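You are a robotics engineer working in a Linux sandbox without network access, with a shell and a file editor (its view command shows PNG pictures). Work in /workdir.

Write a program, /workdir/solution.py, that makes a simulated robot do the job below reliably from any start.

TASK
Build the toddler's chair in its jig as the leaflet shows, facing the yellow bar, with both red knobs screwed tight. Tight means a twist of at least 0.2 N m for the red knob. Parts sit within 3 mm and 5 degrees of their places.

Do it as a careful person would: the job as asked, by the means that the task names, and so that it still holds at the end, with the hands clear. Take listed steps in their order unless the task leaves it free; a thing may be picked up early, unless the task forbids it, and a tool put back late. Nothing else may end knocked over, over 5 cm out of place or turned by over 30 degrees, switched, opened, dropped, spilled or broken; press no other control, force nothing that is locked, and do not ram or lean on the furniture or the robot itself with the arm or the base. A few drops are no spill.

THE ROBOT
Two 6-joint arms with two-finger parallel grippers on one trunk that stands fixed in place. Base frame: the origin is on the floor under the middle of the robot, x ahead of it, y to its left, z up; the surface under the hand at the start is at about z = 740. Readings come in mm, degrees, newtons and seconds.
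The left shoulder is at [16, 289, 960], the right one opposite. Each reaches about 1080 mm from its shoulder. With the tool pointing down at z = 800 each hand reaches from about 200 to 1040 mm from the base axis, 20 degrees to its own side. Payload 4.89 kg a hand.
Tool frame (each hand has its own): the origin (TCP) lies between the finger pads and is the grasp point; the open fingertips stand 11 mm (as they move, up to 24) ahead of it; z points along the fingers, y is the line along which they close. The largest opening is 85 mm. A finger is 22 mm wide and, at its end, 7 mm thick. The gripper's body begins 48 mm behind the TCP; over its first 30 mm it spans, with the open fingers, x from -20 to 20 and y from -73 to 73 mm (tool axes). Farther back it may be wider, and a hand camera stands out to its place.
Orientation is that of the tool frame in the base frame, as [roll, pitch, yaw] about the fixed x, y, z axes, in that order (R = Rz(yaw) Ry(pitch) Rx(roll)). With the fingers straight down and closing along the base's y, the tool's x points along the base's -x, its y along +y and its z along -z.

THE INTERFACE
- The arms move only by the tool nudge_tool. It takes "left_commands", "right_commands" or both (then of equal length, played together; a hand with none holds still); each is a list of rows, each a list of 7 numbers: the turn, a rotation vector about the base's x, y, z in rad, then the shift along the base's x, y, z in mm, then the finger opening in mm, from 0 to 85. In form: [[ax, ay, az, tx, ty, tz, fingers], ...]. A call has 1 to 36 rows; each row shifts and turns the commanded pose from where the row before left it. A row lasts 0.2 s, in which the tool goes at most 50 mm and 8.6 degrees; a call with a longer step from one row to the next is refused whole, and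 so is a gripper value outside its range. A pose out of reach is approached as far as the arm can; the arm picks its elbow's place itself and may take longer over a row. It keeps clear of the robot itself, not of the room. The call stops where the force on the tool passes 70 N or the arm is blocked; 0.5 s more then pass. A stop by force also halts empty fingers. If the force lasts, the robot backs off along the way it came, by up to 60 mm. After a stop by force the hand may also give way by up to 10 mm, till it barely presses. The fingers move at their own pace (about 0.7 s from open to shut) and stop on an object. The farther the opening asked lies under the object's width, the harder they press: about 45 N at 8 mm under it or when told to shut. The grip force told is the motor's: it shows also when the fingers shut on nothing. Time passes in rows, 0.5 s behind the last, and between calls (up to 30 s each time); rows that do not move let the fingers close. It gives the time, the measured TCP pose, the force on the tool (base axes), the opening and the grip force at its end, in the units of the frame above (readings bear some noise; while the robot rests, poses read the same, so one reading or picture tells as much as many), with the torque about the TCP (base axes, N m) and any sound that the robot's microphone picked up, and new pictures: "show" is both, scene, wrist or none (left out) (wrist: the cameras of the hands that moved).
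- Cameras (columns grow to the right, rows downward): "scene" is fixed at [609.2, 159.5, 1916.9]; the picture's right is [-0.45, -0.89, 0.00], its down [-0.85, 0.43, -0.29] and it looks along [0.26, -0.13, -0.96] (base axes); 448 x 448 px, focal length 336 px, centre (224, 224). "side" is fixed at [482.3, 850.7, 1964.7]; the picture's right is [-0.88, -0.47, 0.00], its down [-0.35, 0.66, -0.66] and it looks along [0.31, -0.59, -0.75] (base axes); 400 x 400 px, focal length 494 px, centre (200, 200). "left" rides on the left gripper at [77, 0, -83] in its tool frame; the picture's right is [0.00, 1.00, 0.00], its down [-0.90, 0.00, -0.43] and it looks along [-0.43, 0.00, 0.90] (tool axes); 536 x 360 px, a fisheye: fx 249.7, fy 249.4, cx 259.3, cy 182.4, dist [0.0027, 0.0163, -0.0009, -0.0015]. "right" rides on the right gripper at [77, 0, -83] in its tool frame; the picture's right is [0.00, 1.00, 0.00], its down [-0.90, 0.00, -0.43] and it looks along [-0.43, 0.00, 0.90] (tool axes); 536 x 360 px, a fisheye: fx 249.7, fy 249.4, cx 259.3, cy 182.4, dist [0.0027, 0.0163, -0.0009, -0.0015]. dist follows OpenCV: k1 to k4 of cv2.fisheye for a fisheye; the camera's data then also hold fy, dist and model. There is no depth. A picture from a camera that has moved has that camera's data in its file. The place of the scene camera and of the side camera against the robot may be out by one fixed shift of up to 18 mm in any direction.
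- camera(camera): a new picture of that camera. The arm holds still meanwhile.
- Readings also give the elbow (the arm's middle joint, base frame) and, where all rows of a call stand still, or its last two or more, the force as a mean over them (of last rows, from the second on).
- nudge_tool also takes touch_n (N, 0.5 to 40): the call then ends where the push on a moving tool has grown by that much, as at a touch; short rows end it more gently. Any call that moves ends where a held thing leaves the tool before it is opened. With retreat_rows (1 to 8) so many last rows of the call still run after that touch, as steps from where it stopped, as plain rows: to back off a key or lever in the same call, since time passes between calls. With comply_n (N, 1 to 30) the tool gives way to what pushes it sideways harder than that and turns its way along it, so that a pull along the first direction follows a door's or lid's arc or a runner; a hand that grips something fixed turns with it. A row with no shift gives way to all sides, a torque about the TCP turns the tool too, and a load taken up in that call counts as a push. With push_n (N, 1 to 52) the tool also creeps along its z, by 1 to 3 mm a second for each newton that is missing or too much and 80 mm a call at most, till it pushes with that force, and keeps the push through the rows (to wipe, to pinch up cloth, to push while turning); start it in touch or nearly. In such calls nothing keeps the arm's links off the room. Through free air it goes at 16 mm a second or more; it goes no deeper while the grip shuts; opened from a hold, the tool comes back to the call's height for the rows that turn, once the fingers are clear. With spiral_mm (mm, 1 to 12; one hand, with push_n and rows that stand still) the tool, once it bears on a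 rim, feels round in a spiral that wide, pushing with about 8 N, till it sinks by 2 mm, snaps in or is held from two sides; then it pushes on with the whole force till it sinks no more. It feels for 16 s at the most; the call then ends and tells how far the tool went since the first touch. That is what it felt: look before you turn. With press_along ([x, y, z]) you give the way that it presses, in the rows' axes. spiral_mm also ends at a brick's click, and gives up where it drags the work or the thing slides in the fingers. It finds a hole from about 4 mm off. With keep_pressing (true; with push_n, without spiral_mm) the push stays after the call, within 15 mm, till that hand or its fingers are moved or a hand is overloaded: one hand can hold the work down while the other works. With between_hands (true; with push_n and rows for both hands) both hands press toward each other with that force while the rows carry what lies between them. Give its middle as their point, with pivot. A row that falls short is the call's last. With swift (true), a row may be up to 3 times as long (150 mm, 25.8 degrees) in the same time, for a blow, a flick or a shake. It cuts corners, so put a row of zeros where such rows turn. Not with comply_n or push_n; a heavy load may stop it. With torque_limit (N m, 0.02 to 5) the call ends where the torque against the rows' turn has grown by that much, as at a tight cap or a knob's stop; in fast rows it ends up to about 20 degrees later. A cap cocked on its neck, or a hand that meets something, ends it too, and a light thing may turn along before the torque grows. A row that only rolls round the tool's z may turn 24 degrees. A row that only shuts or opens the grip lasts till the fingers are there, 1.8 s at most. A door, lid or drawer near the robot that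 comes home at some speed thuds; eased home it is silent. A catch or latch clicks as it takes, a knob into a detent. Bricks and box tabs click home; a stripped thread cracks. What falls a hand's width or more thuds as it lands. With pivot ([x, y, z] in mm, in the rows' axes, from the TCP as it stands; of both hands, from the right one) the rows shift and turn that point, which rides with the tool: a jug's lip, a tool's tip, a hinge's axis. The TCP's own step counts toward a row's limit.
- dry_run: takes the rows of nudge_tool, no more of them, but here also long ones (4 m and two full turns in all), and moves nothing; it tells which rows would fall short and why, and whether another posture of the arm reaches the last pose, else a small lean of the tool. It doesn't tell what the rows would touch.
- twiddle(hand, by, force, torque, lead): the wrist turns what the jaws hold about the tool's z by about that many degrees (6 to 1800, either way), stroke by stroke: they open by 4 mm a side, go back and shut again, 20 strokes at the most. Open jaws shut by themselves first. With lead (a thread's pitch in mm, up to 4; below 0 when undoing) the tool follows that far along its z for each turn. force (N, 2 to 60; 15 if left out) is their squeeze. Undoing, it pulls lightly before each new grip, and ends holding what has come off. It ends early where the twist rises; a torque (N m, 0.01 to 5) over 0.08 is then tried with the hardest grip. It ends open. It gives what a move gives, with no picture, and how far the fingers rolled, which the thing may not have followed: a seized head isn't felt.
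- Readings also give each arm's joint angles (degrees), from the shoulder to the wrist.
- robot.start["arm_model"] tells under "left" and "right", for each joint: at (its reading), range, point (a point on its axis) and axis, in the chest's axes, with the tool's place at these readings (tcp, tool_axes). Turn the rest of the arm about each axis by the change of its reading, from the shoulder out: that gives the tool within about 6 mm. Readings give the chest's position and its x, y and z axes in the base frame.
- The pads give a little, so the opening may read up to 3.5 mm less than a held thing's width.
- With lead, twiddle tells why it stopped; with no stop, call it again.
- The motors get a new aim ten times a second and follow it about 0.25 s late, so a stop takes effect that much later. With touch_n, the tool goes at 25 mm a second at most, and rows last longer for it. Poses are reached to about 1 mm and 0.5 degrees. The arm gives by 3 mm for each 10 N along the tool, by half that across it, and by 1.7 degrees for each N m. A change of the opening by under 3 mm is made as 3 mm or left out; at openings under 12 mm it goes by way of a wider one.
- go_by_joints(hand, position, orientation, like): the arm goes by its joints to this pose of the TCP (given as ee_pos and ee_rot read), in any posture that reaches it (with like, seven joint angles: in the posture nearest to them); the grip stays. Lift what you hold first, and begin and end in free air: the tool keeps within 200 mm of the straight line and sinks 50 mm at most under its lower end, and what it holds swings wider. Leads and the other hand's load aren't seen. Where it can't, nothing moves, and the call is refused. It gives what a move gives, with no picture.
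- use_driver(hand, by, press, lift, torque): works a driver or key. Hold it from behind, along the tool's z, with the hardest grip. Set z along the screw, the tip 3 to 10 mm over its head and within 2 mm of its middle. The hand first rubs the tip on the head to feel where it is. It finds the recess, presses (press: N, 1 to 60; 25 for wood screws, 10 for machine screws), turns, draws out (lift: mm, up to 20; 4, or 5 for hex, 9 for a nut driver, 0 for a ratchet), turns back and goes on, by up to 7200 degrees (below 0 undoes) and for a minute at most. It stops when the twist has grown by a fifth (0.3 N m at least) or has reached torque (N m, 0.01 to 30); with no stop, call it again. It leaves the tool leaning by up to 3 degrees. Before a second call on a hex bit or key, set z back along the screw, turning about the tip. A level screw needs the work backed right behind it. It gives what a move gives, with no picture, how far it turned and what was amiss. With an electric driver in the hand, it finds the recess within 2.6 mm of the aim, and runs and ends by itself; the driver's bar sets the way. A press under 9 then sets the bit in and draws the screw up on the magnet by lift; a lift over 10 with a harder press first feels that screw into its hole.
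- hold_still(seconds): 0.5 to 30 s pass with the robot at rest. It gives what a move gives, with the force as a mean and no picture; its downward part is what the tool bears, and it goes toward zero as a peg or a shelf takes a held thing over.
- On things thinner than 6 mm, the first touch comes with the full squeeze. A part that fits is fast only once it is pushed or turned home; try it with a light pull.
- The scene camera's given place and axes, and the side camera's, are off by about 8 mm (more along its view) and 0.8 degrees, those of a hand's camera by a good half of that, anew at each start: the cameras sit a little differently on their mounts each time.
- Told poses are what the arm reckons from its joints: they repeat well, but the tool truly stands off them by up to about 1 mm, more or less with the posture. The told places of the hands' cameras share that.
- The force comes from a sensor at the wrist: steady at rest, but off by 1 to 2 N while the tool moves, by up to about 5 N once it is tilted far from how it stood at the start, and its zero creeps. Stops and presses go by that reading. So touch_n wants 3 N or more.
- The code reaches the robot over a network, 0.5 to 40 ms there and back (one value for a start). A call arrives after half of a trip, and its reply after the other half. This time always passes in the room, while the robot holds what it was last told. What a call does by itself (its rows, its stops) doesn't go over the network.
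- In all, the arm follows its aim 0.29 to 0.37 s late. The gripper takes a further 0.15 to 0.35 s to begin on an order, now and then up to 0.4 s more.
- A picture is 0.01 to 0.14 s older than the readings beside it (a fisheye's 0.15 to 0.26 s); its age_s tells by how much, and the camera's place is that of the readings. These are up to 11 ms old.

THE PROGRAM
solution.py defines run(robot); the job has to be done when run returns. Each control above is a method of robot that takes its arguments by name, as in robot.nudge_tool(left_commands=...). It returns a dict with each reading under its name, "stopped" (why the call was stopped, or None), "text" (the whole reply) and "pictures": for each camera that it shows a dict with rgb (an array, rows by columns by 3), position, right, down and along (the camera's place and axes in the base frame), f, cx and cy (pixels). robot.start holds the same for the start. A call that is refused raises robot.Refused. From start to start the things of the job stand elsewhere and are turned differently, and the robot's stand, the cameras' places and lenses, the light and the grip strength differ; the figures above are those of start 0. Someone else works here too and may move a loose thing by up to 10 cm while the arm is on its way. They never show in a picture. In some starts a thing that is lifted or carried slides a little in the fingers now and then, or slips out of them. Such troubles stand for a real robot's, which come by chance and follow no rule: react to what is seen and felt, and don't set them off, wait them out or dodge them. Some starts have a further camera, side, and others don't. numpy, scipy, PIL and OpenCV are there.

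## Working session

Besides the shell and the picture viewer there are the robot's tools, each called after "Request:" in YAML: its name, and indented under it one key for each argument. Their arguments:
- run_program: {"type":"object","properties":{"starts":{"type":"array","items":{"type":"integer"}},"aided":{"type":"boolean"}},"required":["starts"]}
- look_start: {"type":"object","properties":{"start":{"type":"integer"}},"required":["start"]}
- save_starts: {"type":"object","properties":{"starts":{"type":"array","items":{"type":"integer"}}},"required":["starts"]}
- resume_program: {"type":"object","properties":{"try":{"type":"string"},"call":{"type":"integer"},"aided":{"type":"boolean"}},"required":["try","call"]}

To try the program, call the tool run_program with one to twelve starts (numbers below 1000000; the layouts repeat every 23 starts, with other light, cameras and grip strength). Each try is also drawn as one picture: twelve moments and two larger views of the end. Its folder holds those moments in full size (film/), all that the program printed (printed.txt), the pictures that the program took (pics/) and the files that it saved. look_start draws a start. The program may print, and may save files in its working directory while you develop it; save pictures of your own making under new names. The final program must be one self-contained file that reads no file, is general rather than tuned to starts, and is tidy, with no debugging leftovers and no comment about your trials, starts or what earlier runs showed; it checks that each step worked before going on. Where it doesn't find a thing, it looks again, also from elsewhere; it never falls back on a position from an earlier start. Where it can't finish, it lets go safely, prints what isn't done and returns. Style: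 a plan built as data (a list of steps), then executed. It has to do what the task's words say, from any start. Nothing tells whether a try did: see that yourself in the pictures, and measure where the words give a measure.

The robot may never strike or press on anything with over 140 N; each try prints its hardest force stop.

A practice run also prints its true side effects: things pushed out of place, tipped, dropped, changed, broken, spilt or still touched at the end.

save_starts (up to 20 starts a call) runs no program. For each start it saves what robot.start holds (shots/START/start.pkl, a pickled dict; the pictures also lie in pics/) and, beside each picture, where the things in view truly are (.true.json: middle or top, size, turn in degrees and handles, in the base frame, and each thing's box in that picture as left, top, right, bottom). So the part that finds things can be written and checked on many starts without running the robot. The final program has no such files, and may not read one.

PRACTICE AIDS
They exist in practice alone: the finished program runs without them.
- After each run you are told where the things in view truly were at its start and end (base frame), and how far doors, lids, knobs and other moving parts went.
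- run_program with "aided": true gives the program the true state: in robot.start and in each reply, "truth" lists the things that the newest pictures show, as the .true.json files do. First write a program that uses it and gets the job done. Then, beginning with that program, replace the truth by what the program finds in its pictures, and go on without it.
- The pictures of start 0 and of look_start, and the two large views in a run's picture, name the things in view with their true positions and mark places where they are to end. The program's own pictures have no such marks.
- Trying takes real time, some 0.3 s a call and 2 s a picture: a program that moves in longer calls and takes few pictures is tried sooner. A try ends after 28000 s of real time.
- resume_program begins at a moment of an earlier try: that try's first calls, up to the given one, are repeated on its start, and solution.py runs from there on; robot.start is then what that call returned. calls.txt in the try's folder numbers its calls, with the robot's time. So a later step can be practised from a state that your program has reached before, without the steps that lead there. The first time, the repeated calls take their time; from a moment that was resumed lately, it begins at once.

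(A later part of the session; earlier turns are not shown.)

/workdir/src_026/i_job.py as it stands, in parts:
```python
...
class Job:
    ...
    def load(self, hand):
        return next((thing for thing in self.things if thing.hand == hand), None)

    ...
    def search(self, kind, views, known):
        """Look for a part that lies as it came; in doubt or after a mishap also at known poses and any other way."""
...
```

```bash
cd /workdir; cat lg.sh; awk '/STEP fit a seat/{f=1} f' runs/026_start32/log.txt | grep -v 'confirm\|look0\|find ' | cut -c1-230 | grep -v '^    #.* [lr] [0-9]*  \[.*g 85' | head -120
```

```text
#!/bin/bash
# lg.sh run_dir pattern before after
grep -n -m${5:-1} -B$3 -A$4 -- "$2" runs/$1/log.txt | sed -E "s/cams.*//; s/offs.*//; s/ +/ /g; s/\[ /[/g; s/ \]/]/g; s/^[0-9]+[-:] ?//; s/\{'touch_n': ([0-9.]+)\}/t\1/; s/; the comm.*//" | cut -c1-${W:-165}
STEP fit a seat call 224 real 1032 cpu 157 cams ['[-1.1 -3.3  0.5] rpy[ 0.5 -0.  -0.2]', '[ 2.4 -3.4  8.7] rpy[-0.2  0.1 -0.2]']
  take seat left scoop  score 6.0 [789.1 290.2 762. ] rpy[ 0.   0.  -0.1] way [-0.83  0.34  0.44] goal [808.5  -0.4 890. ] rpy[ 0.   0.  -0.1]
    #226 590s l 7  [727.7   0.3 981.5] rpy[-179.    -0.2  -90.1] dev [-0.7  0.1 -0.1] [0. 0. 0.] F [-0.5, -0.2, -0.1] T [0.04, -0.08, -0.01] g 40.4  
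    #227 593s l 16  [616.  352.1 815. ] rpy[-116.2    0.  -112.2] dev [ 0.5 -0.4  0.4] [ 0.08  0.19 -0.1 ] F [2.3, 1.2, -2.1] T [-0.13, -0.13, -0.28] g 40.4  
  sight seat 0.84 [-1.7 -1.4 -0. ] true [790.0, 290.0, 770.0] tilt 0 err [-3. -1. -0.] lean 0
    #229 596s l 5 {'touch_n': 7} [630.2 343.8 806.2] rpy[-115.7   -0.1 -111.8] dev [-0.2 -0.3  0.4] [-0.2  -0.24  0.2 ] F [1.5, 1.2, -2.0] T [-0.14, -0.17, -0.23] g 40.4  
  sight seat 0.85 [1.3 0.1 0. ] true [790.0, 290.0, 770.0] tilt 0 err [-1. -1. -0.] lean 0
    #231 598s l 3  [649.  338.1 797.2] rpy[-115.7   -0.1 -111.8] dev [0.5 0.2 0.2] [-0.21 -0.24  0.47] F [2.2, 1.8, -2.8] T [-0.21, -0.21, -0.33] g 40.4  
    #232 600s l 10 {'touch_n': 7} [681.8 323.7 778.8] rpy[-116.2   -0.1 -112.3] dev [-0.  -0.7 -0.7] [-0.02  0.22 -0.03] F [1.3, 2.1, -2.2] T [-0.22, -0.19, -0.32] g 40.4  
    #233 604s l 16  [689.1 332.8 824.9] rpy[-103.1   -5.1 -112.2] dev [-0.1  0.2 -1.3] [ 0.12  0.04 -0.53] F [2.1, 1.5, -4.8] T [-0.12, -0.28, -0.31] g 40.8  
    #234 606s l 1  [689.2 332.7 826. ] rpy[-103.9   -5.2 -112.1] dev [ 0.1 -0.1  1.1] [0.21 0.78 0.03] F [2.8, 2.1, -2.8] T [-0.03, 0.12, -0.38] g 16.4  
    #235 608s l 7  [689.  332.5 875.9] rpy[-103.1   -5.2 -111.9] dev [-0.1 -0.3  1. ] [-0.09  0.04  0.3 ] F [2.3, 1.4, -7.9] T [0.05, 0.12, -0.35] g 20.4  
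MISHAP the part slipped out of the fingers
STEP clear the hands call 235 real 1052 cpu 159 cams ['[-1.1 -3.3  0.5] rpy[ 0.5 -0.  -0.2]', '[ 2.4 -3.4  8.7] rpy[-0.2  0.1 -0.2]']
    #237 620s l 21  [ 559.7  480.  1118.6] rpy[-180.    10.  -179.7] dev [-0.3  0.  -1.4] [ 0.  -0.   0.3] F [-0.6, 0.7, -0.5] T [-0.1, -0.11, -0.03] g 0.0  
STEP look over the table call 238 real 1058 cpu 159 cams ['[-1.1 -3.3  0.5] rpy[ 0.5 -0.  -0.2]', '[ 2.4 -3.4  8.7] rpy[-0.2  0.1 -0.2]']
  search seat [708.6 313.6 762. ] rpy[ 0.   0.  39.5] true [710.0, 313.0, 770.0] tilt 0 err [-1.  1.  0.] lean 0
  INSPECTED seat True [710.3 312.9 762.2] rpy[ 0.2  0.2 39.5] true [710.0, 313.0, 770.0] tilt 0 err [ 0. -0.  0.] lean 0
STEP lay out the bars call 268 real 1199 cpu 188 cams ['[-1.1 -3.3  0.5] rpy[ 0.5 -0.  -0.2]', '[ 2.4 -3.4  8.7] rpy[-0.2  0.1 -0.2]']
STEP fit a seat call 268 real 1200 cpu 189 cams ['[-1.1 -3.3  0.5] rpy[ 0.5 -0.  -0.2]', '[ 2.4 -3.4  8.7] rpy[-0.2  0.1 -0.2]']
  take seat left scoop  score 6.0 [710.3 312.9 762.2] rpy[ 0.2  0.2 39.5] way [-0.85 -0.27  0.44] goal [808.5  -0.4 890. ] rpy[ 0.   0.  -0.1]
    #269 712s l 1  [ 560.4  480.2 1119.9] rpy[-180.     9.8 -179.9] dev [0.  0.  0.1] [0. 0. 0.] F [-0.3, 0.6, -1.3] T [-0.08, -0.07, -0.04] g 40.0  
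    #270 716s l 12  [650.4 244.7 999.9] rpy[146.5  15.2 142. ] dev [ 0.4 -0.1 -0.1] [-0.1   0.3  -0.13] F [-0.7, 1.7, -0.4] T [-0.17, -0.14, -0.14] g 40.0  
    #271 718s l 11  [520.  244.5 825. ] rpy[116.   -0.1 107.6] dev [ 0.  -0.3  0.5] [ 0.06 -0.29  0.1 ] F [0.7, 1.0, -0.8] T [0.01, -0.1, -0.08] g 40.0  
  sight seat 0.95 [-0.7 -0.5 -0. ] true [710.0, 313.0, 770.0] tilt 0 err [-0. -1.  0.] lean 0
    #273 722s l 10 {'touch_n': 7} [552.6 255.5 807.2] rpy[116.   -0.1 107.1] dev [-0.8  0.3  0.4] [ 0.06 -0.29 -0.31] F [0.0, 1.7, -0.8] T [-0.04, -0.15, -0.19] g 40.0  
  sight seat 0.93 [0.5 0.1 0. ] true [710.0, 313.0, 770.0] tilt 0 err [ 0. -0.  0.] lean 0
    #275 724s l 3  [570.4 261.3 798.2] rpy[116.   -0.1 107.2] dev [-0.6  0.5  0.2] [ 0.06 -0.29 -0.21] F [-0.1, 1.7, -1.0] T [-0.04, -0.18, -0.2] g 40.0  
    #276 726s l 11 {'touch_n': 7} [605.7 271.8 780.7] rpy[116.6   0.  107.2] dev [0.5 0.2 0.5] [-0.22  0.26 -0.21] F [0.4, 1.4, -1.5] T [-0.01, -0.14, -0.13] g 40.0  
    #277 730s l 16  [606.6 282.2 826.7] rpy[104.    5.1 107.8] dev [ 0.7 -0.4 -0.2] [-0.25  0.65 -0.29] F [1.3, 1.2, -3.9] T [0.07, -0.18, -0.1] g 40.4  
    #278 732s l 1  [606.  282.5 826.4] rpy[103.7   5.4 107.8] dev [-0.6  0.3 -0.3] [-0.19 -0.38  0.03] F [0.0, 0.9, -0.5] T [0.02, -0.07, -0.13] g 16.0  
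    #279 734s l 7  [606.1 282.2 876.7] rpy[104.    5.3 107.8] dev [-0.5  0.   0. ] [-0.19 -0.06  0.  ] F [0.6, 2.4, -6.2] T [-0.16, 0.22, -0.32] g 19.2  
MISHAP the part slipped out of the fingers
STEP clear the hands call 279 real 1220 cpu 190 cams ['[-1.1 -3.3  0.5] rpy[ 0.5 -0.  -0.2]', '[ 2.4 -3.4  8.7] rpy[-0.2  0.1 -0.2]']
    #281 744s l 20  [ 559.9  480.6 1119.5] rpy[179.9  10.  180. ] dev [-0.1  0.6 -0.5] [ 0.1  -0.    0.02] F [-0.2, 0.7, -1.1] T [-0.09, -0.08, -0.03] g 0.0  
STEP look over the table call 282 real 1224 cpu 191 cams ['[-1.1 -3.3  0.5] rpy[ 0.5 -0.  -0.2]', '[ 2.4 -3.4  8.7] rpy[-0.2  0.1 -0.2]']
  search seat [667.8 327.  756.9] rpy[ -1.8   4.4 150.2] true [668.0, 326.0, 764.0] tilt 9 err [-1.  1.  1.] lean 4
  INSPECTED seat True [668.5 325.  756.4] rpy[-7.6 -4.9 57.8] true [668.0, 326.0, 764.0] tilt 9 err [-1. -1.  0.] lean 9
STEP lay out the bars call 312 real 1353 cpu 219 cams ['[-1.1 -3.3  0.5] rpy[ 0.5 -0.  -0.2]', '[ 2.4 -3.4  8.7] rpy[-0.2  0.1 -0.2]']
STEP fit a seat call 312 real 1355 cpu 219 cams ['[-1.1 -3.3  0.5] rpy[ 0.5 -0.  -0.2]', '[ 2.4 -3.4  8.7] rpy[-0.2  0.1 -0.2]']
  take seat right plain HANDOVER score 5.9 [668.5 325.  756.4] rpy[-7.6 -4.9 57.8] way [-0.41 -0.91  0.03] goal [808.5  -0.4 890. ] rpy[ 0.   0.  -0.1]
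  take seat left scoop  score 1.3 [668.5 325.  756.4] rpy[-7.6 -4.9 57.8] way [0.41 0.76 0.51] goal [705.3 235.7 945.2] rpy[-120.   -18.4   75.2]
    #313 853s l 1  [ 560.1  480.7 1119.9] rpy[-179.9   10.1 -180. ] dev [ 0.   0.  -0.1] [0. 0. 0.] F [-0.2, 1.4, -1.2] T [-0.2, -0.08, -0.06] g 40.0  
    #314 859s l 31  [777.4 517.  853.4] rpy[120.8  -7.6 -32.9] dev [ 0.3 -0.  -0.4] [-0.12  0.09 -0.06] F [2.4, -0.5, -2.0] T [-0.16, 0.32, -0.34] g 40.0  
  sight seat 0.77 [-0.9 -1.1  0. ] true [668.0, 326.0, 764.0] tilt 9 err [-2. -2.  0.] lean 9
    #316 865s l 21 {'touch_n': 7} [743.2 456.1 813.8] rpy[120.8  -7.6 -32.9] dev [-0.7  1.   0.8] [-0.12  0.09  0.21] F [2.3, -0.3, -2.0] T [-0.18, 0.32, -0.32] g 40.0  
  sight seat 0.72 [0.2 0.3 0. ] true [668.0, 326.0, 764.0] tilt 9 err [-1. -2.  0.] lean 9
    #318 867s l 3  [735.1 440.5 803.7] rpy[120.8  -7.6 -32.9] dev [-0.6  0.2  0.9] [-0.12  0.09  0.1 ] F [2.1, -0.2, -1.6] T [-0.15, 0.28, -0.3] g 40.0  
    #319 870s l 11 {'touch_n': 7} [720.3 409.6 782.9] rpy[120.8  -7.6 -32.9] dev [ 0.9 -0.4  0.5] [-0.12  0.09  0.1 ] F [2.0, 0.1, -1.7] T [-0.16, 0.28, -0.27] g 40.0  
    #320 873s l 14  [711.7 409.3 828.7] rpy[109.   -7.4 -32.9] dev [0.3 0.3 0.1] [0.16 0.15 0.13] F [2.7, -0.8, -4.7] T [-0.21, 0.34, -0.42] g 40.4  
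    #321 874s l 1  [711.8 409.2 828.4] rpy[109.2  -7.2 -32.9] dev [ 0.1 -0.1 -0.3] [0.28 0.06 0.03] F [1.9, -1.0, -2.0] T [-0.04, 0.3, -0.37] g 16.0  
    #322 876s l 7  [712.2 409.8 879. ] rpy[109.1  -7.3 -32.8] dev [0.5 0.5 0.3] [0.14 0.03 0.11] F [2.3, 0.3, -6.6] T [0.21, 0.02, -0.3] g 19.6  
    #323 878s l 5  [711.9 409.9 919.3] rpy[108.9  -7.4 -32.8] dev [-0.3  0.1  0.3] [-0.22  0.02 -0.03] F [2.0, -1.7, -6.8] T [0.14, 0.06, -0.43] g 22.0  
MISHAP the part slipped out of the fingers
STEP clear the hands call 323 real 1410 cpu 234 cams ['[-1.1 -3.3  0.5] rpy[ 0.5 -0.  -0.2]', '[ 2.4 -3.4  8.7] rpy[-0.2  0.1 -0.2]']
    #325 891s l 23  [ 560.1  479.4 1120. ] rpy[179.8   9.8 180. ] dev [ 0.1 -0.6  0. ] [0.2  0.2  0.03] F [-0.2, 0.8, -1.2] T [-0.1, -0.07, -0.05] g 0.0  
STEP look over the table call 326 real 1413 cpu 235 cams ['[-1.1 -3.3  0.5] rpy[ 0.5 -0.  -0.2]', '[ 2.4 -3.4  8.7] rpy[-0.2  0.1 -0.2]']
    #327 895s l 7  [ 656.1  374.  1139.6] rpy[-179.8    5.1  179.8] dev [ 0.1  0.3 -0.5] [-0.2  -0.1  -0.22] F [-1.0, 2.1, -0.7] T [-0.3, -0.16, -0.06] g 84.8  
    #329 899s l 15  [ 890.6  339.1 1072.4] rpy[179.8  25.2 115.2] dev [-0.2 -0.3  0.7] [-0.1  -0.25  0.28] F [0.5, 2.2, -1.6] T [-0.37, 0.01, -0.12] g 84.8  
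    #335 907s l 12  [ 760.6   28.7 1086.3] rpy[-179.8   20.1 -144.9] dev [ 0.5  0.  -0.6] [-0.1  -0.19  0.03] F [-0.4, 0.8, -1.2] T [-0.06, -0.12, -0.07] g 84.8  
    #337 912s l 19  [ 560.3  479.  1120.3] rpy[ 179.9   10.  -179.8] dev [ 0.3 -1.   0.3] [0.1  0.   0.22] F [-0.3, 0.9, -1.0] T [-0.11, -0.09, -0.05] g 84.8  
  search seat [688.2 364.1 759.7] rpy[ 0.2 -9.7 -4.8] true [688.0, 364.0, 767.0] tilt 10 err [-1.  0.  1.] lean 9
    #349 955s l 12  [663.7 364.9 864.5] rpy[-179.8   24.8  179.9] dev [-0.   0.7  0. ] [-0.18  0.2  -0.18] F [-0.1, 1.9, -0.9] T [-0.24, -0.08, -0.12] g 84.8  
    #354 968s l 19  [696.1 418.2 850.5] rpy[-179.9   45.    80.2] dev [-0.2  0.  -0.2] [0.01 0.07 0.13] F [1.7, 0.7, -2.1] T [-0.27, 0.23, -0.2] g 84.8  
  INSPECTED seat True [690.  363.6 759.2] rpy[ 0.1 -9.9 -5. ] true [688.0, 364.0, 767.0] tilt 10 err [ 1. -0.  0.] lean 9
STEP lay out the bars call 356 real 1512 cpu 261 cams ['[-1.1 -3.3  0.5] rpy[ 0.5 -0.  -0.2]', '[ 2.4 -3.4  8.7] rpy[-0.2  0.1 -0.2]']
STEP fit a seat call 356 real 1513 cpu 261 cams ['[-1.1 -3.3  0.5] rpy[ 0.5 -0.  -0.2]', '[ 2.4 -3.4  8.7] rpy[-0.2  0.1 -0.2]']
  take seat right plain HANDOVER score 6.5 [690.  363.6 759.2] rpy[ 0.1 -9.9 -5. ] way [-0.58 -0.79 -0.2 ] goal [808.5  -0.4 890. ] rpy[ 0.   0.  -0.1]
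  take seat left scoop  score 1.6 [690.  363.6 759.2] rpy[ 0.1 -9.9 -5. ] way [0.33 0.81 0.49] goal [ 712.5  238.  1108.6] rpy[-29.8 -21.8  33.6]
    #357 988s l 1  [ 559.8  480.1 1119.9] rpy[-179.6   10.1 -179.9] dev [ 0.1  0.  -0.1] [0. 0. 0.] F [-0.6, 1.2, -0.7] T [-0.16, -0.1, -0.06] g 40.0  
    #358 995s l 32  [770.6 570.1 841.8] rpy[119.6  -9.3 -27.2] dev [ 0.1 -0.2  0.2] [-0.31 -0.05  0.06] F [2.2, -0.6, -1.9] T [-0.17, 0.27, -0.34] g 40.0  
  sight seat 0.78 [-1.3 -1.9  0. ] true [688.0, 364.0, 767.0] tilt 10 err [-1. -2.  0.] lean 9
    #360 999s l 16 {'touch_n': 7} [750.2 520.8 811.1] rpy[119.9  -9.2 -27.3] dev [ 0.6  0.9 -1.1] [ 0.  -0.1  0. ] F [1.9, 0.7, -1.2] T [-0.18, 0.23, -0.25] g 40.0  
  sight seat 0.76 [0.  0.5 0. ] true [688.0, 364.0, 767.0] tilt 10 err [-1. -2.  0.] lean 9
    #362 1001s l 3  [742.8 505.2 801.3] rpy[119.9  -9.2 -27.3] dev [-0.2  0.9 -1. ] [ 0.   -0.1  -0.01] F [2.4, 0.2, -2.1] T [-0.23, 0.31, -0.32] g 40.0  
    #363 1004s l 11 {'touch_n': 7} [729.9 472.1 782.8] rpy[119.9  -9.2 -27.3] dev [0.  0.1 0.1] [ 0.   -0.1  -0.01] F [2.5, 0.1, -1.7] T [-0.13, 0.28, -0.34] g 40.0  
    #364 1008s l 16  [729.  464.8 829.4] rpy[106.9  -4.  -26.3] dev [-0.4  0.2 -0.6] [ 0.13 -0.1   0.06] F [2.5, -0.9, -5.5] T [-0.2, 0.31, -0.44] g 40.4  
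    #365 1009s l 1  [729.1 465.9 828.4] rpy[107.5  -3.2 -26.1] dev [ 0.1  1.1 -1. ] [0.89 0.45 0.24] F [2.0, 1.7, -1.6] T [0.38, 0.45, -0.31] g 20.0  
    #366 1010s l 1  [729.2 464.3 829.1] rpy[106.8  -3.9 -26.3] dev [ 0.2 -0.5 -0.3] [-0.05  0.13 -0.01] F [2.6, -0.7, -4.8] T [-0.13, 0.27, -0.41] g 40.4  
    #367 1012s l 5  [750.  520.1 813. ] rpy[119.7  -8.9 -27.4] dev [ 0.4 -0.3  0.8] [-0.03  0.26 -0.14] F [2.8, -0.5, -2.0] T [-0.17, 0.33, -0.4] g 39.6  
MISHAP the fingers missed the seat
STEP clear the hands call 367 real 1564 cpu 271 cams ['[-1.1 -3.3  0.5] rpy[ 0.5 -0.  -0.2]', '[ 2.4 -3.4  8.7] rpy[-0.2  0.1 -0.2]']
    #369 1023s l 32  [ 560.6  479.9 1119.2] rpy[ 179.8    9.9 -179.9] dev [ 0.6 -0.1 -0.8] [0.2  0.1  0.13] F [-0.7, 0.5, -0.6] T [-0.07, -0.11, -0.03] g 39.6  
STEP look over the table call 370 real 1569 cpu 271 cams ['[-1.1 -3.3  0.5] rpy[ 0.5 -0.  -0.2]', '[ 2.4 -3.4  8.7] rpy[-0.2  0.1 -0.2]']
  search seat [695.1 383.3 758.3] rpy[-8.  -0.4 -3.9] true [697.0, 384.0, 766.0] tilt 8 err [-2.  0.  0.] lean 8
  INSPECTED seat True [696.1 382.3 757.6] rpy[-8.1 -0.6 -3.9] true [697.0, 384.0, 766.0] tilt 8 err [-1. -1. -1.] lean 8
STEP lay out the bars call 400 real 1674 cpu 295 cams ['[-1.1 -3.3  0.5] rpy[ 0.5 -0.  -0.2]', '[ 2.4 -3.4  8.7] rpy[-0.2  0.1 -0.2]']
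STEP fit a seat call 400 real 1674 cpu 295 cams ['[-1.1 -3.3  0.5] rpy[ 0.5 -0.  -0.2]', '[ 2.4 -3.4  8.7] rpy[-0.2  0.1 -0.2]']
  take seat left plain HANDOVER score 6.4 [696.1 382.3 757.6] rpy[-8.1 -0.6 -3.9] way [-0.96  0.2   0.19] goal [808.5  -0.4 890. ] rpy[ 0.   0.  -0.1]
  take seat right scoop  score 2.1 [696.1 382.3 757.6] rpy[-8.1 -0.6 -3.9] way [-0.39 -0.74  0.55] goal [ 687.9  -74.  1003.7] rpy[-38.1  26.6   4.8]
    #401 1112s r 1  [ 559.6 -479.5 1120.2] rpy[ 179.8   10.  -179.8] dev [0.  0.  0.1] [-0.   0.   0.1] F [0.4, -1.2, -0.5] T [0.17, 0.05, 0.06] g 39.6  
    #402 1118s r 26  [597.7 171.8 867. ] rpy[123.6   3.7 154.3] dev [-0.4 -0.4 -0.1] [-0.33  0.04  0.04] F [2.5, -1.0, -1.6] T [0.23, 0.16, 0.31] g 39.6  
  sight seat 0.96 [-0.5 -1.2  0. ] true [697.0, 384.0, 766.0] tilt 8 err [-1. -2. -1.] lean 8
    #404 1122s r 20 {'touch_n': 7} [629.6 229.5 822.7] rpy[123.2   3.6 154.3] dev [ 0.7 -0.6 -0.6] [ 0.08 -0.05  0.22] F [2.3, -0.8, -1.2] T [0.19, 0.18, 0.29] g 39.6  
  sight seat 0.97 [0.3 0.6 0. ] true [697.0, 384.0, 766.0] tilt 8 err [-1. -1. -1.] lean 8
    #406 1124s r 3  [638.5 245.  811.9] rpy[123.2   3.6 154.3] dev [ 1.3 -0.5 -0.5] [ 0.08 -0.05  0.15] F [2.1, -0.9, -1.2] T [0.2, 0.17, 0.27] g 39.6  
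    #407 1127s r 10 {'touch_n': 7} [652.5 274.9 790.8] rpy[123.2   3.6 154.3] dev [-0.4 -0.1  0.3] [ 0.08 -0.05  0.15] F [2.0, -0.6, -1.8] T [0.22, 0.11, 0.23] g 39.6  
    #408 1130s r 16  [644.8 289.5 835.5] rpy[110.6   8.3 155.5] dev [-0.4  0.1 -0. ] [-0.01  0.42  0.06] F [1.6, -0.9, -4.0] T [0.22, 0.13, 0.23] g 40.4  
    #409 1132s r 1  [645.2 289.6 836.3] rpy[110.6   7.8 155.3] dev [0.4 0.1 0.8] [ 0.21  0.45 -0.2 ] F [2.5, -1.5, -1.6] T [0.34, 0.35, 0.14] g 16.0  
    #410 1134s r 7  [644.8 289.  886.2] rpy[110.4   8.5 155.4] dev [ 0.  -0.5  0.7] [ 0.1  -0.26 -0.07] F [2.0, -0.7, -6.7] T [-0.14, 0.16, 0.23] g 19.2  
MISHAP the part slipped out of the fingers
STEP clear the hands call 410 real 1697 cpu 299 cams ['[-1.1 -3.3  0.5] rpy[ 0.5 -0.  -0.2]', '[ 2.4 -3.4  8.7] rpy[-0.2  0.1 -0.2]']
    #412 1146s r 20  [ 559.5 -480.2 1120.3] rpy[179.8  10.  180. ] dev [-0.5 -0.2  0.3] [ 0.2  -0.    0.03] F [0.5, -0.3, -0.4] T [0.04, 0.06, 0.01] g 0.0  
STEP look over the table call 413 real 1703 cpu 299 cams ['[-1.1 -3.3  0.5] rpy[ 0.5 -0.  -0.2]', '[ 2.4 -3.4  8.7] rpy[-0.2  0.1 -0.2]']
  search seat None None
  search seat [1164.3  344.7  784.5] rpy[-11.8  11.2 -37.9] true [211.0, 34.0, 95.0] tilt 142 err [955. 311. 697.] lean 16
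  INSPECTED seat True [1164.3  344.7  784.5] rpy[-11.8  11.2 -37.9] true [211.0, 34.0, 95.0] tilt 142 err [955. 311. 697.] lean 16
STEP lay out the bars call 457 real 1798 cpu 328 cams ['[-1.1 -3.3  0.5] rpy[ 0.5 -0.  -0.2]', '[ 2.4 -3.4  8.7] rpy[-0.2  0.1 -0.2]']
STEP fit a seat call 457 real 1798 cpu 328 cams ['[-1.1 -3.3  0.5] rpy[ 0.5 -0.  -0.2]', '[ 2.4 -3.4  8.7] rpy[-0.2  0.1 -0.2]']
MISHAP no seat can be had
```

View /workdir/runs/026_start32/film.png

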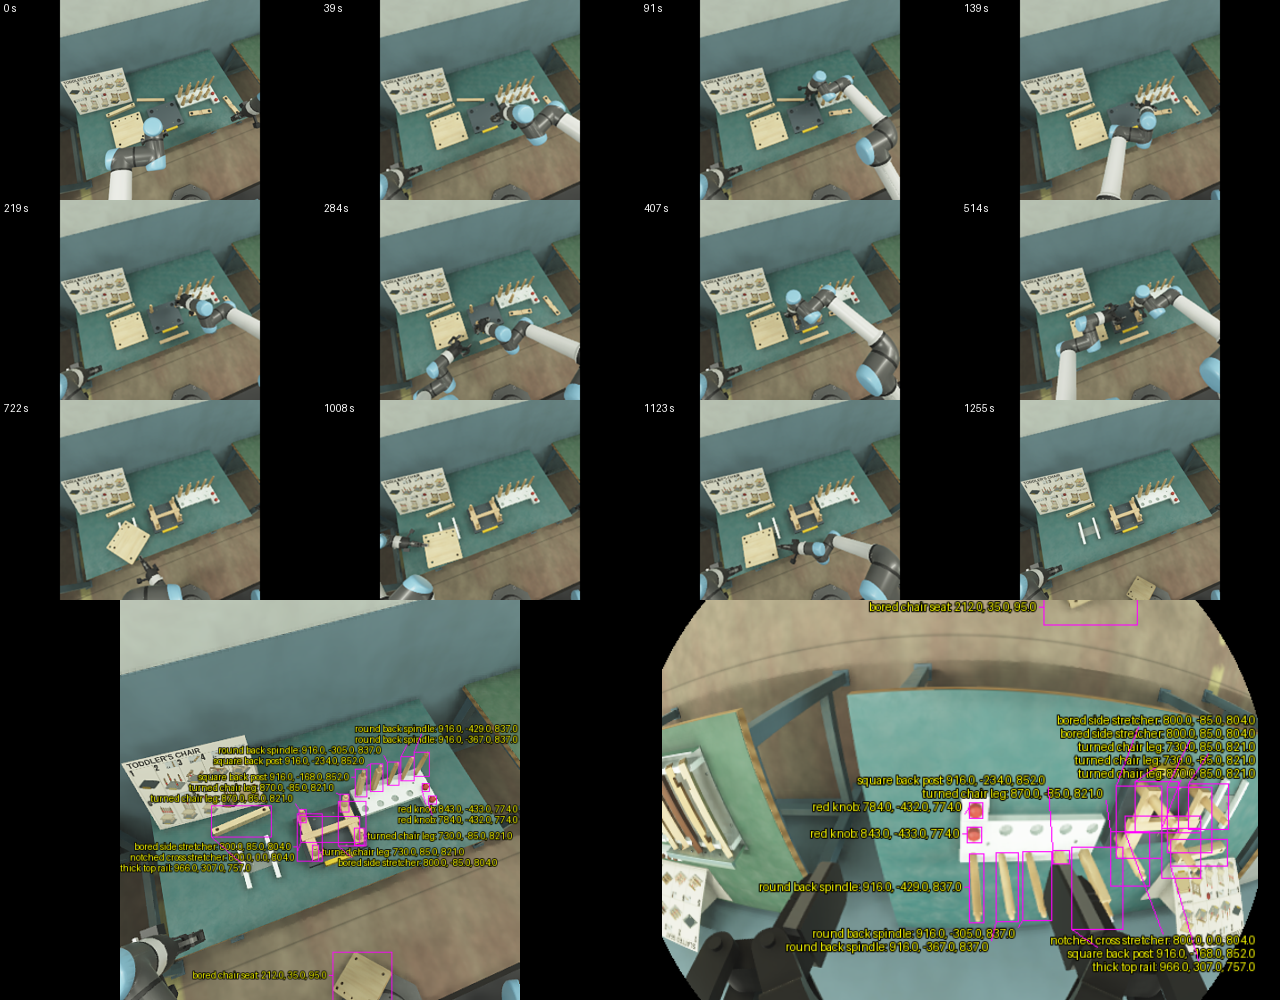

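```bash
cd /workdir && cat > t/s2.py <<'E'
import re,glob,pickle,sys
for d in sorted(sum([glob.glob(f'runs/{r}_start*') for r in sys.argv[1:]],[])):
    try: L=open(d+'/log.txt').read().split('\n')
    except: continue
    i=next((k for k,l in enumerate(L) if l.startswith('  take seat')),None)
    if i is None: continue
    gs=[];hold=None;look=None
    for l in L[i:]:
        m=re.search(r'#\d+ \d+s l .* g ([\d.]+)',l)
        if m and float(m[1])<30 and len(gs)<5: gs.append(m[1])
        if 'look0' in l: look=l.split()[0]
        if 'gauge seat' in l: hold=l.split('hold')[1]; break
        if 'MISHAP' in l and 'slip' in l: hold='SLIP'; break
    F=[]
    for f in sorted(glob.glob(d+'/look*.pkl'))[10:60]:
        r=pickle.load(open(f,'rb'))['reply']
        F+=[(h[0],r[h+'_finger_force']) for h in('left','right') if r[h+'_finger_force']>5]
    print(d[5:],gs,hold,{h:round(max([f for k,f in F if k==h]+[0])) for h in 'lr'})
E
./py t/s2.py 020 021 023 026
```

```text
020_start1 ['16.5', '16.5', '16.5', '16.5']  [  0.5 -11.2 114.4] rpy[-11.2 -88.1 -78.8] offs [array([ 0.3,  0.1, -0.1]), array([-0.3,  0.4,  0.2])] {'l': 32, 'r': 32}
020_start10 ['15.9', '15.9', '15.9', '15.9']  [ -1.   -8.4 112.7] rpy[ -9.  -89.1 -80.8] offs [array([-0.8, -0.5, -0.9]), array([-0.1, -0.6, -0.4])] {'l': 42, 'r': 41}
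020_start12 ['16.0', '16.0', '16.0', '16.0']  [  0.4  -9.3 113.7] rpy[  6.8 -88.9 -96.7] offs [array([ 0.1, -0.2, -0.3]), array([-0.3,  0.1,  0.4])] {'l': 33, 'r': 33}
020_start14 []  [ -1.1  -9.7 115.1] rpy[  6.4 -88.6 -96.3] offs [array([-0.5, -0.9,  0.2]), array([ 0.4,  0.1, -0.4])] {'l': 0, 'r': 28}
020_start16 ['15.9', '15.9', '15.9', '15.9']  [ -0.8  -9.9 113.8] rpy[  12.4  -88.6 -102.2] offs [array([-0.3,  0.4, -0.3]), array([0.1, 1. , 0.1])] {'l': 37, 'r': 37}
020_start22 ['15.8', '15.8', '15.8', '15.8']  [  5.1  -9.1 110.9] rpy[  5.6 -89.1 -95.4] offs [array([ 0.5,  0.2, -1. ]), array([-0.7,  0.4,  0.1])] {'l': 38, 'r': 38}
020_start3 ['16.6', '16.6', '16.6', '16.6']  [ -0.9 -10.8 114.1] rpy[  2.4 -88.2 -92.3] offs [array([0.1, 0.5, 0. ]), array([-0.9,  0.2,  0.3])] {'l': 30, 'r': 30}
021_start11 ['16.4', '16.4', '16.4', '16.4']  [  0.3 -11.3 114.7] rpy[ -7.  -87.8 -82.9] offs [array([ 0.5, -0. , -0. ]), array([-0.2, -0. ,  0.5])] {'l': 34, 'r': 34}
021_start13 ['16.1', '16.1', '16.1', '16.1']  [  0.   -9.3 112.9] rpy[ -6.4 -88.6 -83.4] offs [array([ 0.6, -0.7, -1.3]), array([ 0. , -0.5, -0.1])] {'l': 26, 'r': 26}
021_start15 ['16.0', '16.0', '16.0', '16.0']  [  0.6  -8.9 113.7] rpy[  19.3  -89.2 -109.3] offs [array([ 0.2,  0.4, -0. ]), array([ 0.1,  0.3, -0.4])] {'l': 37, 'r': 37}
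021_start17 ['16.4', '16.4', '16.4', '16.4']  [ -0.  -10.5 114.2] rpy[  0.8 -88.4 -90.7] offs [array([ 0.6,  0. , -0.2]), array([0.4, 0.2, 0.1])] {'l': 32, 'r': 32}
021_start18 ['15.9', '15.9', '15.9', '15.9']  [ -0.1  -9.7 114.4] rpy[-11.4 -89.1 -78.6] offs [array([-0.1,  0.8, -0.7]), array([-0.1, -0.4,  0.2])] {'l': 40, 'r': 41}
021_start19 ['16.5', '16.5', '16.5', '16.5']  [ -0.7 -10.3 115.1] rpy[  3.6 -88.1 -93.8] offs [array([0.7, 0.2, 0.3]), array([-0.3,  0.9,  0.2])] {'l': 30, 'r': 30}
021_start20 ['16.0', '16.0', '16.0', '16.0']  [  0.5  -8.8 114.8] rpy[-14.7 -89.3 -75.2] offs [array([-0.1,  0.5, -1.2]), array([0.5, 0.1, 0.1])] {'l': 43, 'r': 43}
021_start4 ['15.8', '15.8', '15.8', '15.8']  [ -0.4 -10.1 114.4] rpy[-16.6 -89.  -73. ] offs [array([-0.1,  0.4, -0.8]), array([-0.2, -0.2, -0.3])] {'l': 37, 'r': 37}
021_start5 ['16.1', '16.1', '16.1', '16.1']  [  0.1  -9.9 115. ] rpy[ -0.1 -88.6 -89.8] offs [array([ 0.5, -0.2, -0.3]), array([-0. ,  0.3,  0. ])] {'l': 29, 'r': 29}
021_start7 ['16.5', '16.5', '16.5', '16.5']  [  0.4 -10.8 113.7] rpy[  7.1 -88.1 -96.9] offs [array([ 0.9, -0.4, -0.3]), array([-0.1,  1. ,  0.1])] {'l': 29, 'r': 29}
021_start8 ['16.6', '16.6', '16.6', '16.6']  [ -0.5 -10.8 114.4] rpy[  11.5  -87.8 -101.5] offs [array([-0.5,  0.1, -0. ]), array([ 0.2,  0.5, -0.2])] {'l': 26, 'r': 26}
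021_start9 ['16.3', '16.3', '16.3', '16.3']  [  0.2 -10.6 112.8] rpy[  3.8 -88.  -93.6] offs [array([ 0.9,  0.1, -0.2]), array([0.4, 0.6, 0. ])] {'l': 28, 'r': 28}
023_start101 ['16.5', '16.5', '16.5', '16.5']  [ -0.1 -10.7 113. ] rpy[-11.2 -87.9 -78.7] {'l': 31, 'r': 30}
023_start103 ['16.3', '16.3', '16.3', '16.0']  [  0.9  -9.5 115. ] rpy[ -8.  -88.5 -82.1] {'l': 42, 'r': 42}
023_start104 ['16.3', '16.3', '16.3', '16.3']  [ -0.4 -10.7 114.7] rpy[  3.5 -88.4 -93.3] {'l': 33, 'r': 33}
023_start105 ['16.3', '16.3', '16.3', '16.3']  [ -0.9 -10.9 112.6] rpy[  12.9  -87.7 -102.9] {'l': 27, 'r': 27}
023_start106 []  [ -0.6 -12.  114.8] rpy[  3.2 -87.  -93.2] {'l': 24, 'r': 25}
023_start107 ['15.9', '15.9', '15.9', '15.9', '15.9'] None {'l': 43, 'r': 43}
023_start108 ['16.0', '16.0', '16.0', '16.0']  [ -0.8  -9.  112.5] rpy[  39.7  -88.8 -129.4] {'l': 43, 'r': 43}
023_start110 ['16.0', '16.0', '16.0', '16.0']  [ -0.3 -10.2 112.3] rpy[  4.7 -88.6 -94.6] {'l': 33, 'r': 33}
026_start21 ['16.0', '16.4', '16.4', '16.8']  [ -3.2  15.  121.6] rpy[-78.4 -70.  168.8] {'l': 27, 'r': 26}
026_start32 ['16.4', '20.4'] SLIP {'l': 21, 'r': 21}
026_start34 ['16.0', '16.4', '16.4', '17.3']  [ -0.9  11.6 128.5] rpy[-84.1 -72.6 174.8] {'l': 25, 'r': 25}
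026_start35 ['15.9', '15.9', '15.9', '16.5']  [ -4.5  11.  123.1] rpy[-85.6 -70.4 175.7] {'l': 35, 'r': 35}
026_start36 ['16.4', '16.0', '16.0', '16.4']  [ -4.5  11.  123.7] rpy[-85.7 -70.1 175.8] {'l': 41, 'r': 41}
026_start37 ['16.4', '16.4', '16.4'] SLIP {'l': 28, 'r': 28}
026_start38 []  [  5.7   8.4 122.2] rpy[ 87.3 -69.5   2.7] {'l': 34, 'r': 34}
026_start39 ['16.4', '16.4', '16.4', '16.8']  [ -4.1  12.9 121.2] rpy[-82.1 -70.2 172.4] {'l': 27, 'r': 28}
026_start40 ['16.5', '16.5', '16.5', '16.5']  [ -2.2 -11.2 113.6] rpy[  12.6  -87.8 -102.6] {'l': 31, 'r': 31}
026_start41 ['16.1', '16.1', '16.1', '16.1']  [ -2.7  10.  121.8] rpy[-86.2 -70.1 176.3] {'l': 37, 'r': 37}
026_start42 ['16.3', '16.3', '16.3', '16.3']  [ -1.2 -11.4 113.1] rpy[  1.  -87.7 -91. ] {'l': 25, 'r': 25}
026_start45 ['16.3', '16.3', '16.3', '16.3']  [ -1.7  10.5 113.9] rpy[ 10.5 -88.5  79.6] {'l': 36, 'r': 36}
```

```bash
cd /workdir && awk '/STEP fit a seat/{f=1} /STEP fit a spindle/{f=0} f' runs/026_start37/log.txt | grep -v 'confirm\|look0\|find \|g 8[45]' | sed -E "s/cams.*//; s/ +/ /g; s/dev .* F/F/" | cut -c1-170 | head -64; awk '/STEP fit a post/{f=1} f' runs/026_start36/log.txt | grep 'MISHAP\|take\|search\|INSP\|put_away' | sed -E "s/ +/ /g" | cut -c1-200 | head -30;  grep 'MISHAP\|take rail\|search rail\|INSPECTED rail' runs/026_start36/log.txt | sed -E "s/ +/ /g" | cut -c1-200 | head -8
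```

```text
STEP fit a seat call 272 real 1260 cpu 199 
 take seat right plain HANDOVER score 6.1 [788.7 239.9 762. ] rpy[ 0. 0. -0.1] way [-0.72 0.41 0.56] goal [808.1 -50.7 890. ] rpy[ 0. 0. -0.1]
 take seat left scoop score 2.6 [788.7 239.9 762. ] rpy[ 0. 0. -0.1] way [-0.83 0.34 0.44] goal [ 706.2 -194.1 979.9] rpy[-24.1 29. -55.2]
 #273 765s r 4 [799. -50.5 922.6] rpy[-179.4 -0.3 -89.7] F [0.0, -0.2, -0.2] T [0.0, -0.01, 0.0] g 40.4 
 #274 770s r 20 [ 559.3 -479.5 1118.8] rpy[180. 9.9 180. ] F [-0.2, 0.6, 0.0] T [-0.11, -0.01, 0.01] g 40.0 
 #276 772s l 1 [730.9 66.4 887.4] rpy[179.6 -60.1 -59.5] F [3.0, 1.4, 0.3] T [-0.05, 0.26, -0.47] g 40.8 
 #277 780s l 29 [649.8 66.2 999.8] rpy[-179.5 30. -179.8] F [1.5, 0.7, 0.5] T [-0.05, 0.2, -0.04] g 40.4 
 #278 785s l 23 [614.4 303. 814.8] rpy[115.9 0.2 67.9] F [3.0, 1.7, 1.2] T [0.04, 0.31, -0.31] g 40.4 
 sight seat 0.81 [ 3.1 -1.5 0. ] true [790.0, 240.0, 770.0] tilt 0 err [ 2. -2. 0.] lean 0
 #280 787s l 7 {'touch_n': 7} [635.2 293.3 805.6] rpy[116.2 -0.2 67.9] F [3.0, 1.8, 0.9] T [-0.01, 0.29, -0.32] g 40.4 
 sight seat 0.82 [-0.4 0.1 0. ] true [790.0, 240.0, 770.0] tilt 0 err [ 1. -1. 0.] lean 0
 #282 789s l 3 [651.1 286.9 796.6] rpy[116.2 -0.2 67.9] F [2.0, 1.5, 0.9] T [0.03, 0.21, -0.24] g 40.4 
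 #283 792s l 10 {'touch_n': 7} [684.4 273.7 779.8] rpy[116. 0.3 68.3] F [2.6, 1.5, 0.9] T [0.0, 0.26, -0.24] g 40.4 
 #284 796s l 16 [691. 281.7 826.4] rpy[102.9 5.4 68.6] F [3.0, 2.3, -1.4] T [0.14, 0.25, -0.41] g 40.8 
 #285 798s l 1 [691.6 282.4 826.9] rpy[103.9 5.5 68.7] F [3.0, 1.9, 1.0] T [0.22, 0.7, -0.38] g 16.4 
 #286 800s l 7 [691.1 281.9 877.2] rpy[103.1 5.1 68.6] F [2.9, 2.2, -5.2] T [0.27, 0.72, -0.39] g 16.4 
 #287 803s l 9 [620.7 282.3 976.8] rpy[103.1 5.1 68.6] F [3.5, 2.0, -5.3] T [0.27, 0.72, -0.4] g 16.4 
MISHAP the part slipped out of the fingers
STEP clear the hands call 287 real 1345 cpu 217 
 #289 816s l 27 [ 560.2 480.1 1119. ] rpy[179.9 10. 179.8] F [0.5, 0.0, 0.0] T [0.01, 0.05, 0.03] g 0.0 
STEP look over the table call 290 real 1350 cpu 217 
 search seat [661. 140.2 778.4] rpy[-18.8 0.3 19. ] true [661.0, 142.0, 785.0] tilt 19 err [-1. 1. 1.] lean 18
 INSPECTED seat True [662.5 140. 778.6] rpy[-19. 0. 18.9] true [661.0, 142.0, 785.0] tilt 19 err [1. 0. 1.] lean 19
STEP lay out the bars call 320 real 1454 cpu 245 
STEP fit a seat call 320 real 1456 cpu 245 
 take seat right scoop score 6.6 [662.5 140. 778.6] rpy[-19. 0. 18.9] way [-0.73 -0.44 0.52] goal [808.1 -50.7 890. ] rpy[ 0. 0. -0.1]
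 #321 906s r 1 [ 560. -480.9 1120. ] rpy[179.9 10.1 179.4] F [-0.2, 0.1, 0.2] T [-0.06, -0.01, 0.03] g 39.6 
 #322 912s r 30 [468.5 19.2 919.7] rpy[-123.5 -18. -47.7] F [-1.6, 0.6, 0.0] T [-0.1, -0.12, -0.07] g 39.6 
 #323 914s r 4 [467.4 17.6 879.7] rpy[-123.2 -17.6 -47.8] F [-1.5, 1.2, 0.0] T [-0.14, -0.1, -0.11] g 39.6 
 sight seat 0.90 [-1.5 -2.2 0. ] true [661.0, 142.0, 785.0] tilt 19 err [-1. -2. 1.] lean 19
 #325 919s r 20 {'touch_n': 7} [525.6 52.4 837.7] rpy[-123.7 -17.2 -48.2] F [-2.0, 1.0, 0.0] T [-0.14, -0.16, -0.12] g 39.6 
 sight seat 0.91 [0.3 0.4 0. ] true [661.0, 142.0, 785.0] tilt 19 err [-1. -1. 1.] lean 19
 #327 921s r 3 [540.3 61.4 827.4] rpy[-123.7 -17.2 -48.2] F [-1.9, 1.1, 0.1] T [-0.14, -0.15, -0.12] g 39.6 
 #328 923s r 10 {'touch_n': 7} [568.8 77.3 806.2] rpy[-123.3 -17.6 -48.3] F [-1.8, 0.9, -0.1] T [-0.13, -0.13, -0.09] g 39.6 
 #329 927s r 16 [573.3 86.8 853.1] rpy[-110. -12.6 -49.4] F [-2.3, 0.9, -2.7] T [-0.08, -0.05, -0.18] g 40.4 
 #330 928s r 1 [573.1 86.4 852.6] rpy[-110.2 -12.3 -49.5] F [-2.4, -0.2, -0.5] T [-0.04, 0.04, -0.26] g 16.0 
 #331 930s r 7 [573. 87. 902.9] rpy[-109.8 -12.5 -49.4] F [-2.1, 1.6, -6.4] T [-0.41, 0.33, -0.24] g 16.4 
 #332 932s r 5 [572.9 87.2 942.8] rpy[-109.8 -12.5 -49.4] F [-2.1, 1.3, -5.8] T [-0.44, 0.4, -0.22] g 16.4 
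 #333 936s r 15 [696.6 -94.4 957.9] rpy[-88.5 -0.7 -68.1] F [-3.4, 3.0, -5.8] T [-0.28, 0.6, -0.47] g 17.2 
 #334 937s r 5 [696.4 -93.6 918. ] rpy[-88.1 -0.7 -68.1] F [-3.2, 2.8, -5.7] T [-0.26, 0.61, -0.41] g 17.2 
 watching
 gauge seat 0.48 vs home [ 7.8 3.8 27.8] rpy[-1.2 1.9 3.5] hold [ 1.4 15.9 127.7] rpy[ 76.8 -71.1 12.8]
 #338 948s r 4 [685.2 -89.9 915.9] rpy[-85.7 -0.1 -71.4] F [-2.6, 2.7, -6.1] T [-0.19, 0.58, -0.38] g 17.2 
 gauge seat 0.95 vs home [-5.1 -2.1 27.7] rpy[-0.1 1.3 -1.2] hold [ 2.9 18.1 123. ] rpy[ 74.1 -69.4 15.5]
 #341 951s r 3 [690.6 -90.7 914.9] rpy[-84.5 -0.5 -70.3] F [-3.4, 2.9, -5.6] T [-0.25, 0.67, -0.44] g 17.2 
 gauge seat 0.94 vs home [-0.1 -0.7 29.5] rpy[-0.2 0.1 -0. ] hold [ 2.8 17.8 122.8] rpy[ 74. -69.4 15.5]
 #344 954s r 3 [691.6 -89.8 915.4] rpy[-84.5 -0.5 -70.3] F [-3.3, 3.0, -6.1] T [-0.22, 0.6, -0.42] g 17.2 
 #345 956s r 3 [690.4 -89.8 906.2] rpy[-84.1 -0.5 -70.3] F [-3.4, 2.8, -6.0] T [-0.22, 0.63, -0.4] g 17.2 
 #346 959s r 12 {'touch_n': 5} [690.7 -90.3 895.5] rpy[-84.6 -0.1 -70.3] F [-3.1, 3.2, -5.8] T [-0.21, 0.62, -0.41] g 17.2 
 gauge seat 0.97 vs home [0.3 0.1 9.3] rpy[ 0.2 0.3 -0. ] hold [ 2.5 17.8 122.9] rpy[ 73.8 -69.4 15.6]
 insert True
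 #349 962s r 1 [690.7 -90.3 895.7] rpy[-84.6 -0.1 -70.3] F [-3.3, 3.1, -0.5] T [0.0, -0.03, -0.46] g 40.0 
 #350 964s r 7 [ 634.6 -110. 890.2] rpy[-84.6 -0.1 -70.3] F [-3.1, 3.0, -0.4] T [0.0, -0.01, -0.42] g 40.0 
 is_at True 0.88/524 [0.4 0.2 0.3] rpy[ 0.2 -0. 0.1]
 take post left plain score 6.0 [ 915. -116.3 747. ] rpy[ 0. 0. -7.4] way [-0.76 0.1 0.64] goal [900.5 147.6 881. ] rpy[ 0. 0. -0.]
MISHAP the part slipped out of the fingers
 put_away post
MISHAP the part slipped out of the fingers
 search post [883.5 48.3 906.8] rpy[ 89.9 -3.2 -97.4] true [779.0, 62.0, 907.0] tilt 90 err [-0. -0. -0.] lean 89
 INSPECTED post True [884.6 49.9 907.4] rpy[ 90. -1.5 -97. ] true [779.0, 62.0, 907.0] tilt 90 err [1. 1. 0.] lean 90
 take post right plain score 5.7 [ 915.8 -183.2 747. ] rpy[ 0. 0. -5.6] way [-0.86 0.08 0.5 ] goal [900.5 147.6 881. ] rpy[ 0. 0. -0.]
 take post right plain score 3.9 [884.6 49.9 907.4] rpy[ 90. -1.5 -97. ] way [-0.64 0.1 0.77] goal [900.4 -44.4 881. ] rpy[ 0. 0. 90.]
MISHAP no rail can be had
MISHAP no rail can be had
MISHAP no rail can be had
MISHAP no rail can be had
MISHAP no rail can be had
MISHAP no rail can be had
 search rail [1010.3 39.6 740. ] rpy[ 0. 0. 67.1] true [1010.0, 38.0, 757.0] tilt 0 err [0. 2. 0.] lean 0
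 take rail left rough score 0.4 [1010.3 39.6 740. ] rpy[ 0. 0. 67.1] way [-0.43 0.18 0.88] goal [846. 560. 740.] rpy[ 0. 0. 150.]
MISHAP the part slipped out of the fingers
 search rail [1052.8 117. 752.6] rpy[ 90.8 -0.1 -105.4] true [1036.0, 120.0, 752.0] tilt 90 err [0. 1. 0.] lean 90
 INSPECTED rail True [1020.2 126.7 752.7] rpy[ -90.4 -0. -105.3] true [1036.0, 120.0, 752.0] tilt 90 err [1. 2. 1.] lean 90
MISHAP the part slipped out of the fingers
MISHAP the part slipped out of the fingers
MISHAP no rail can be had
```

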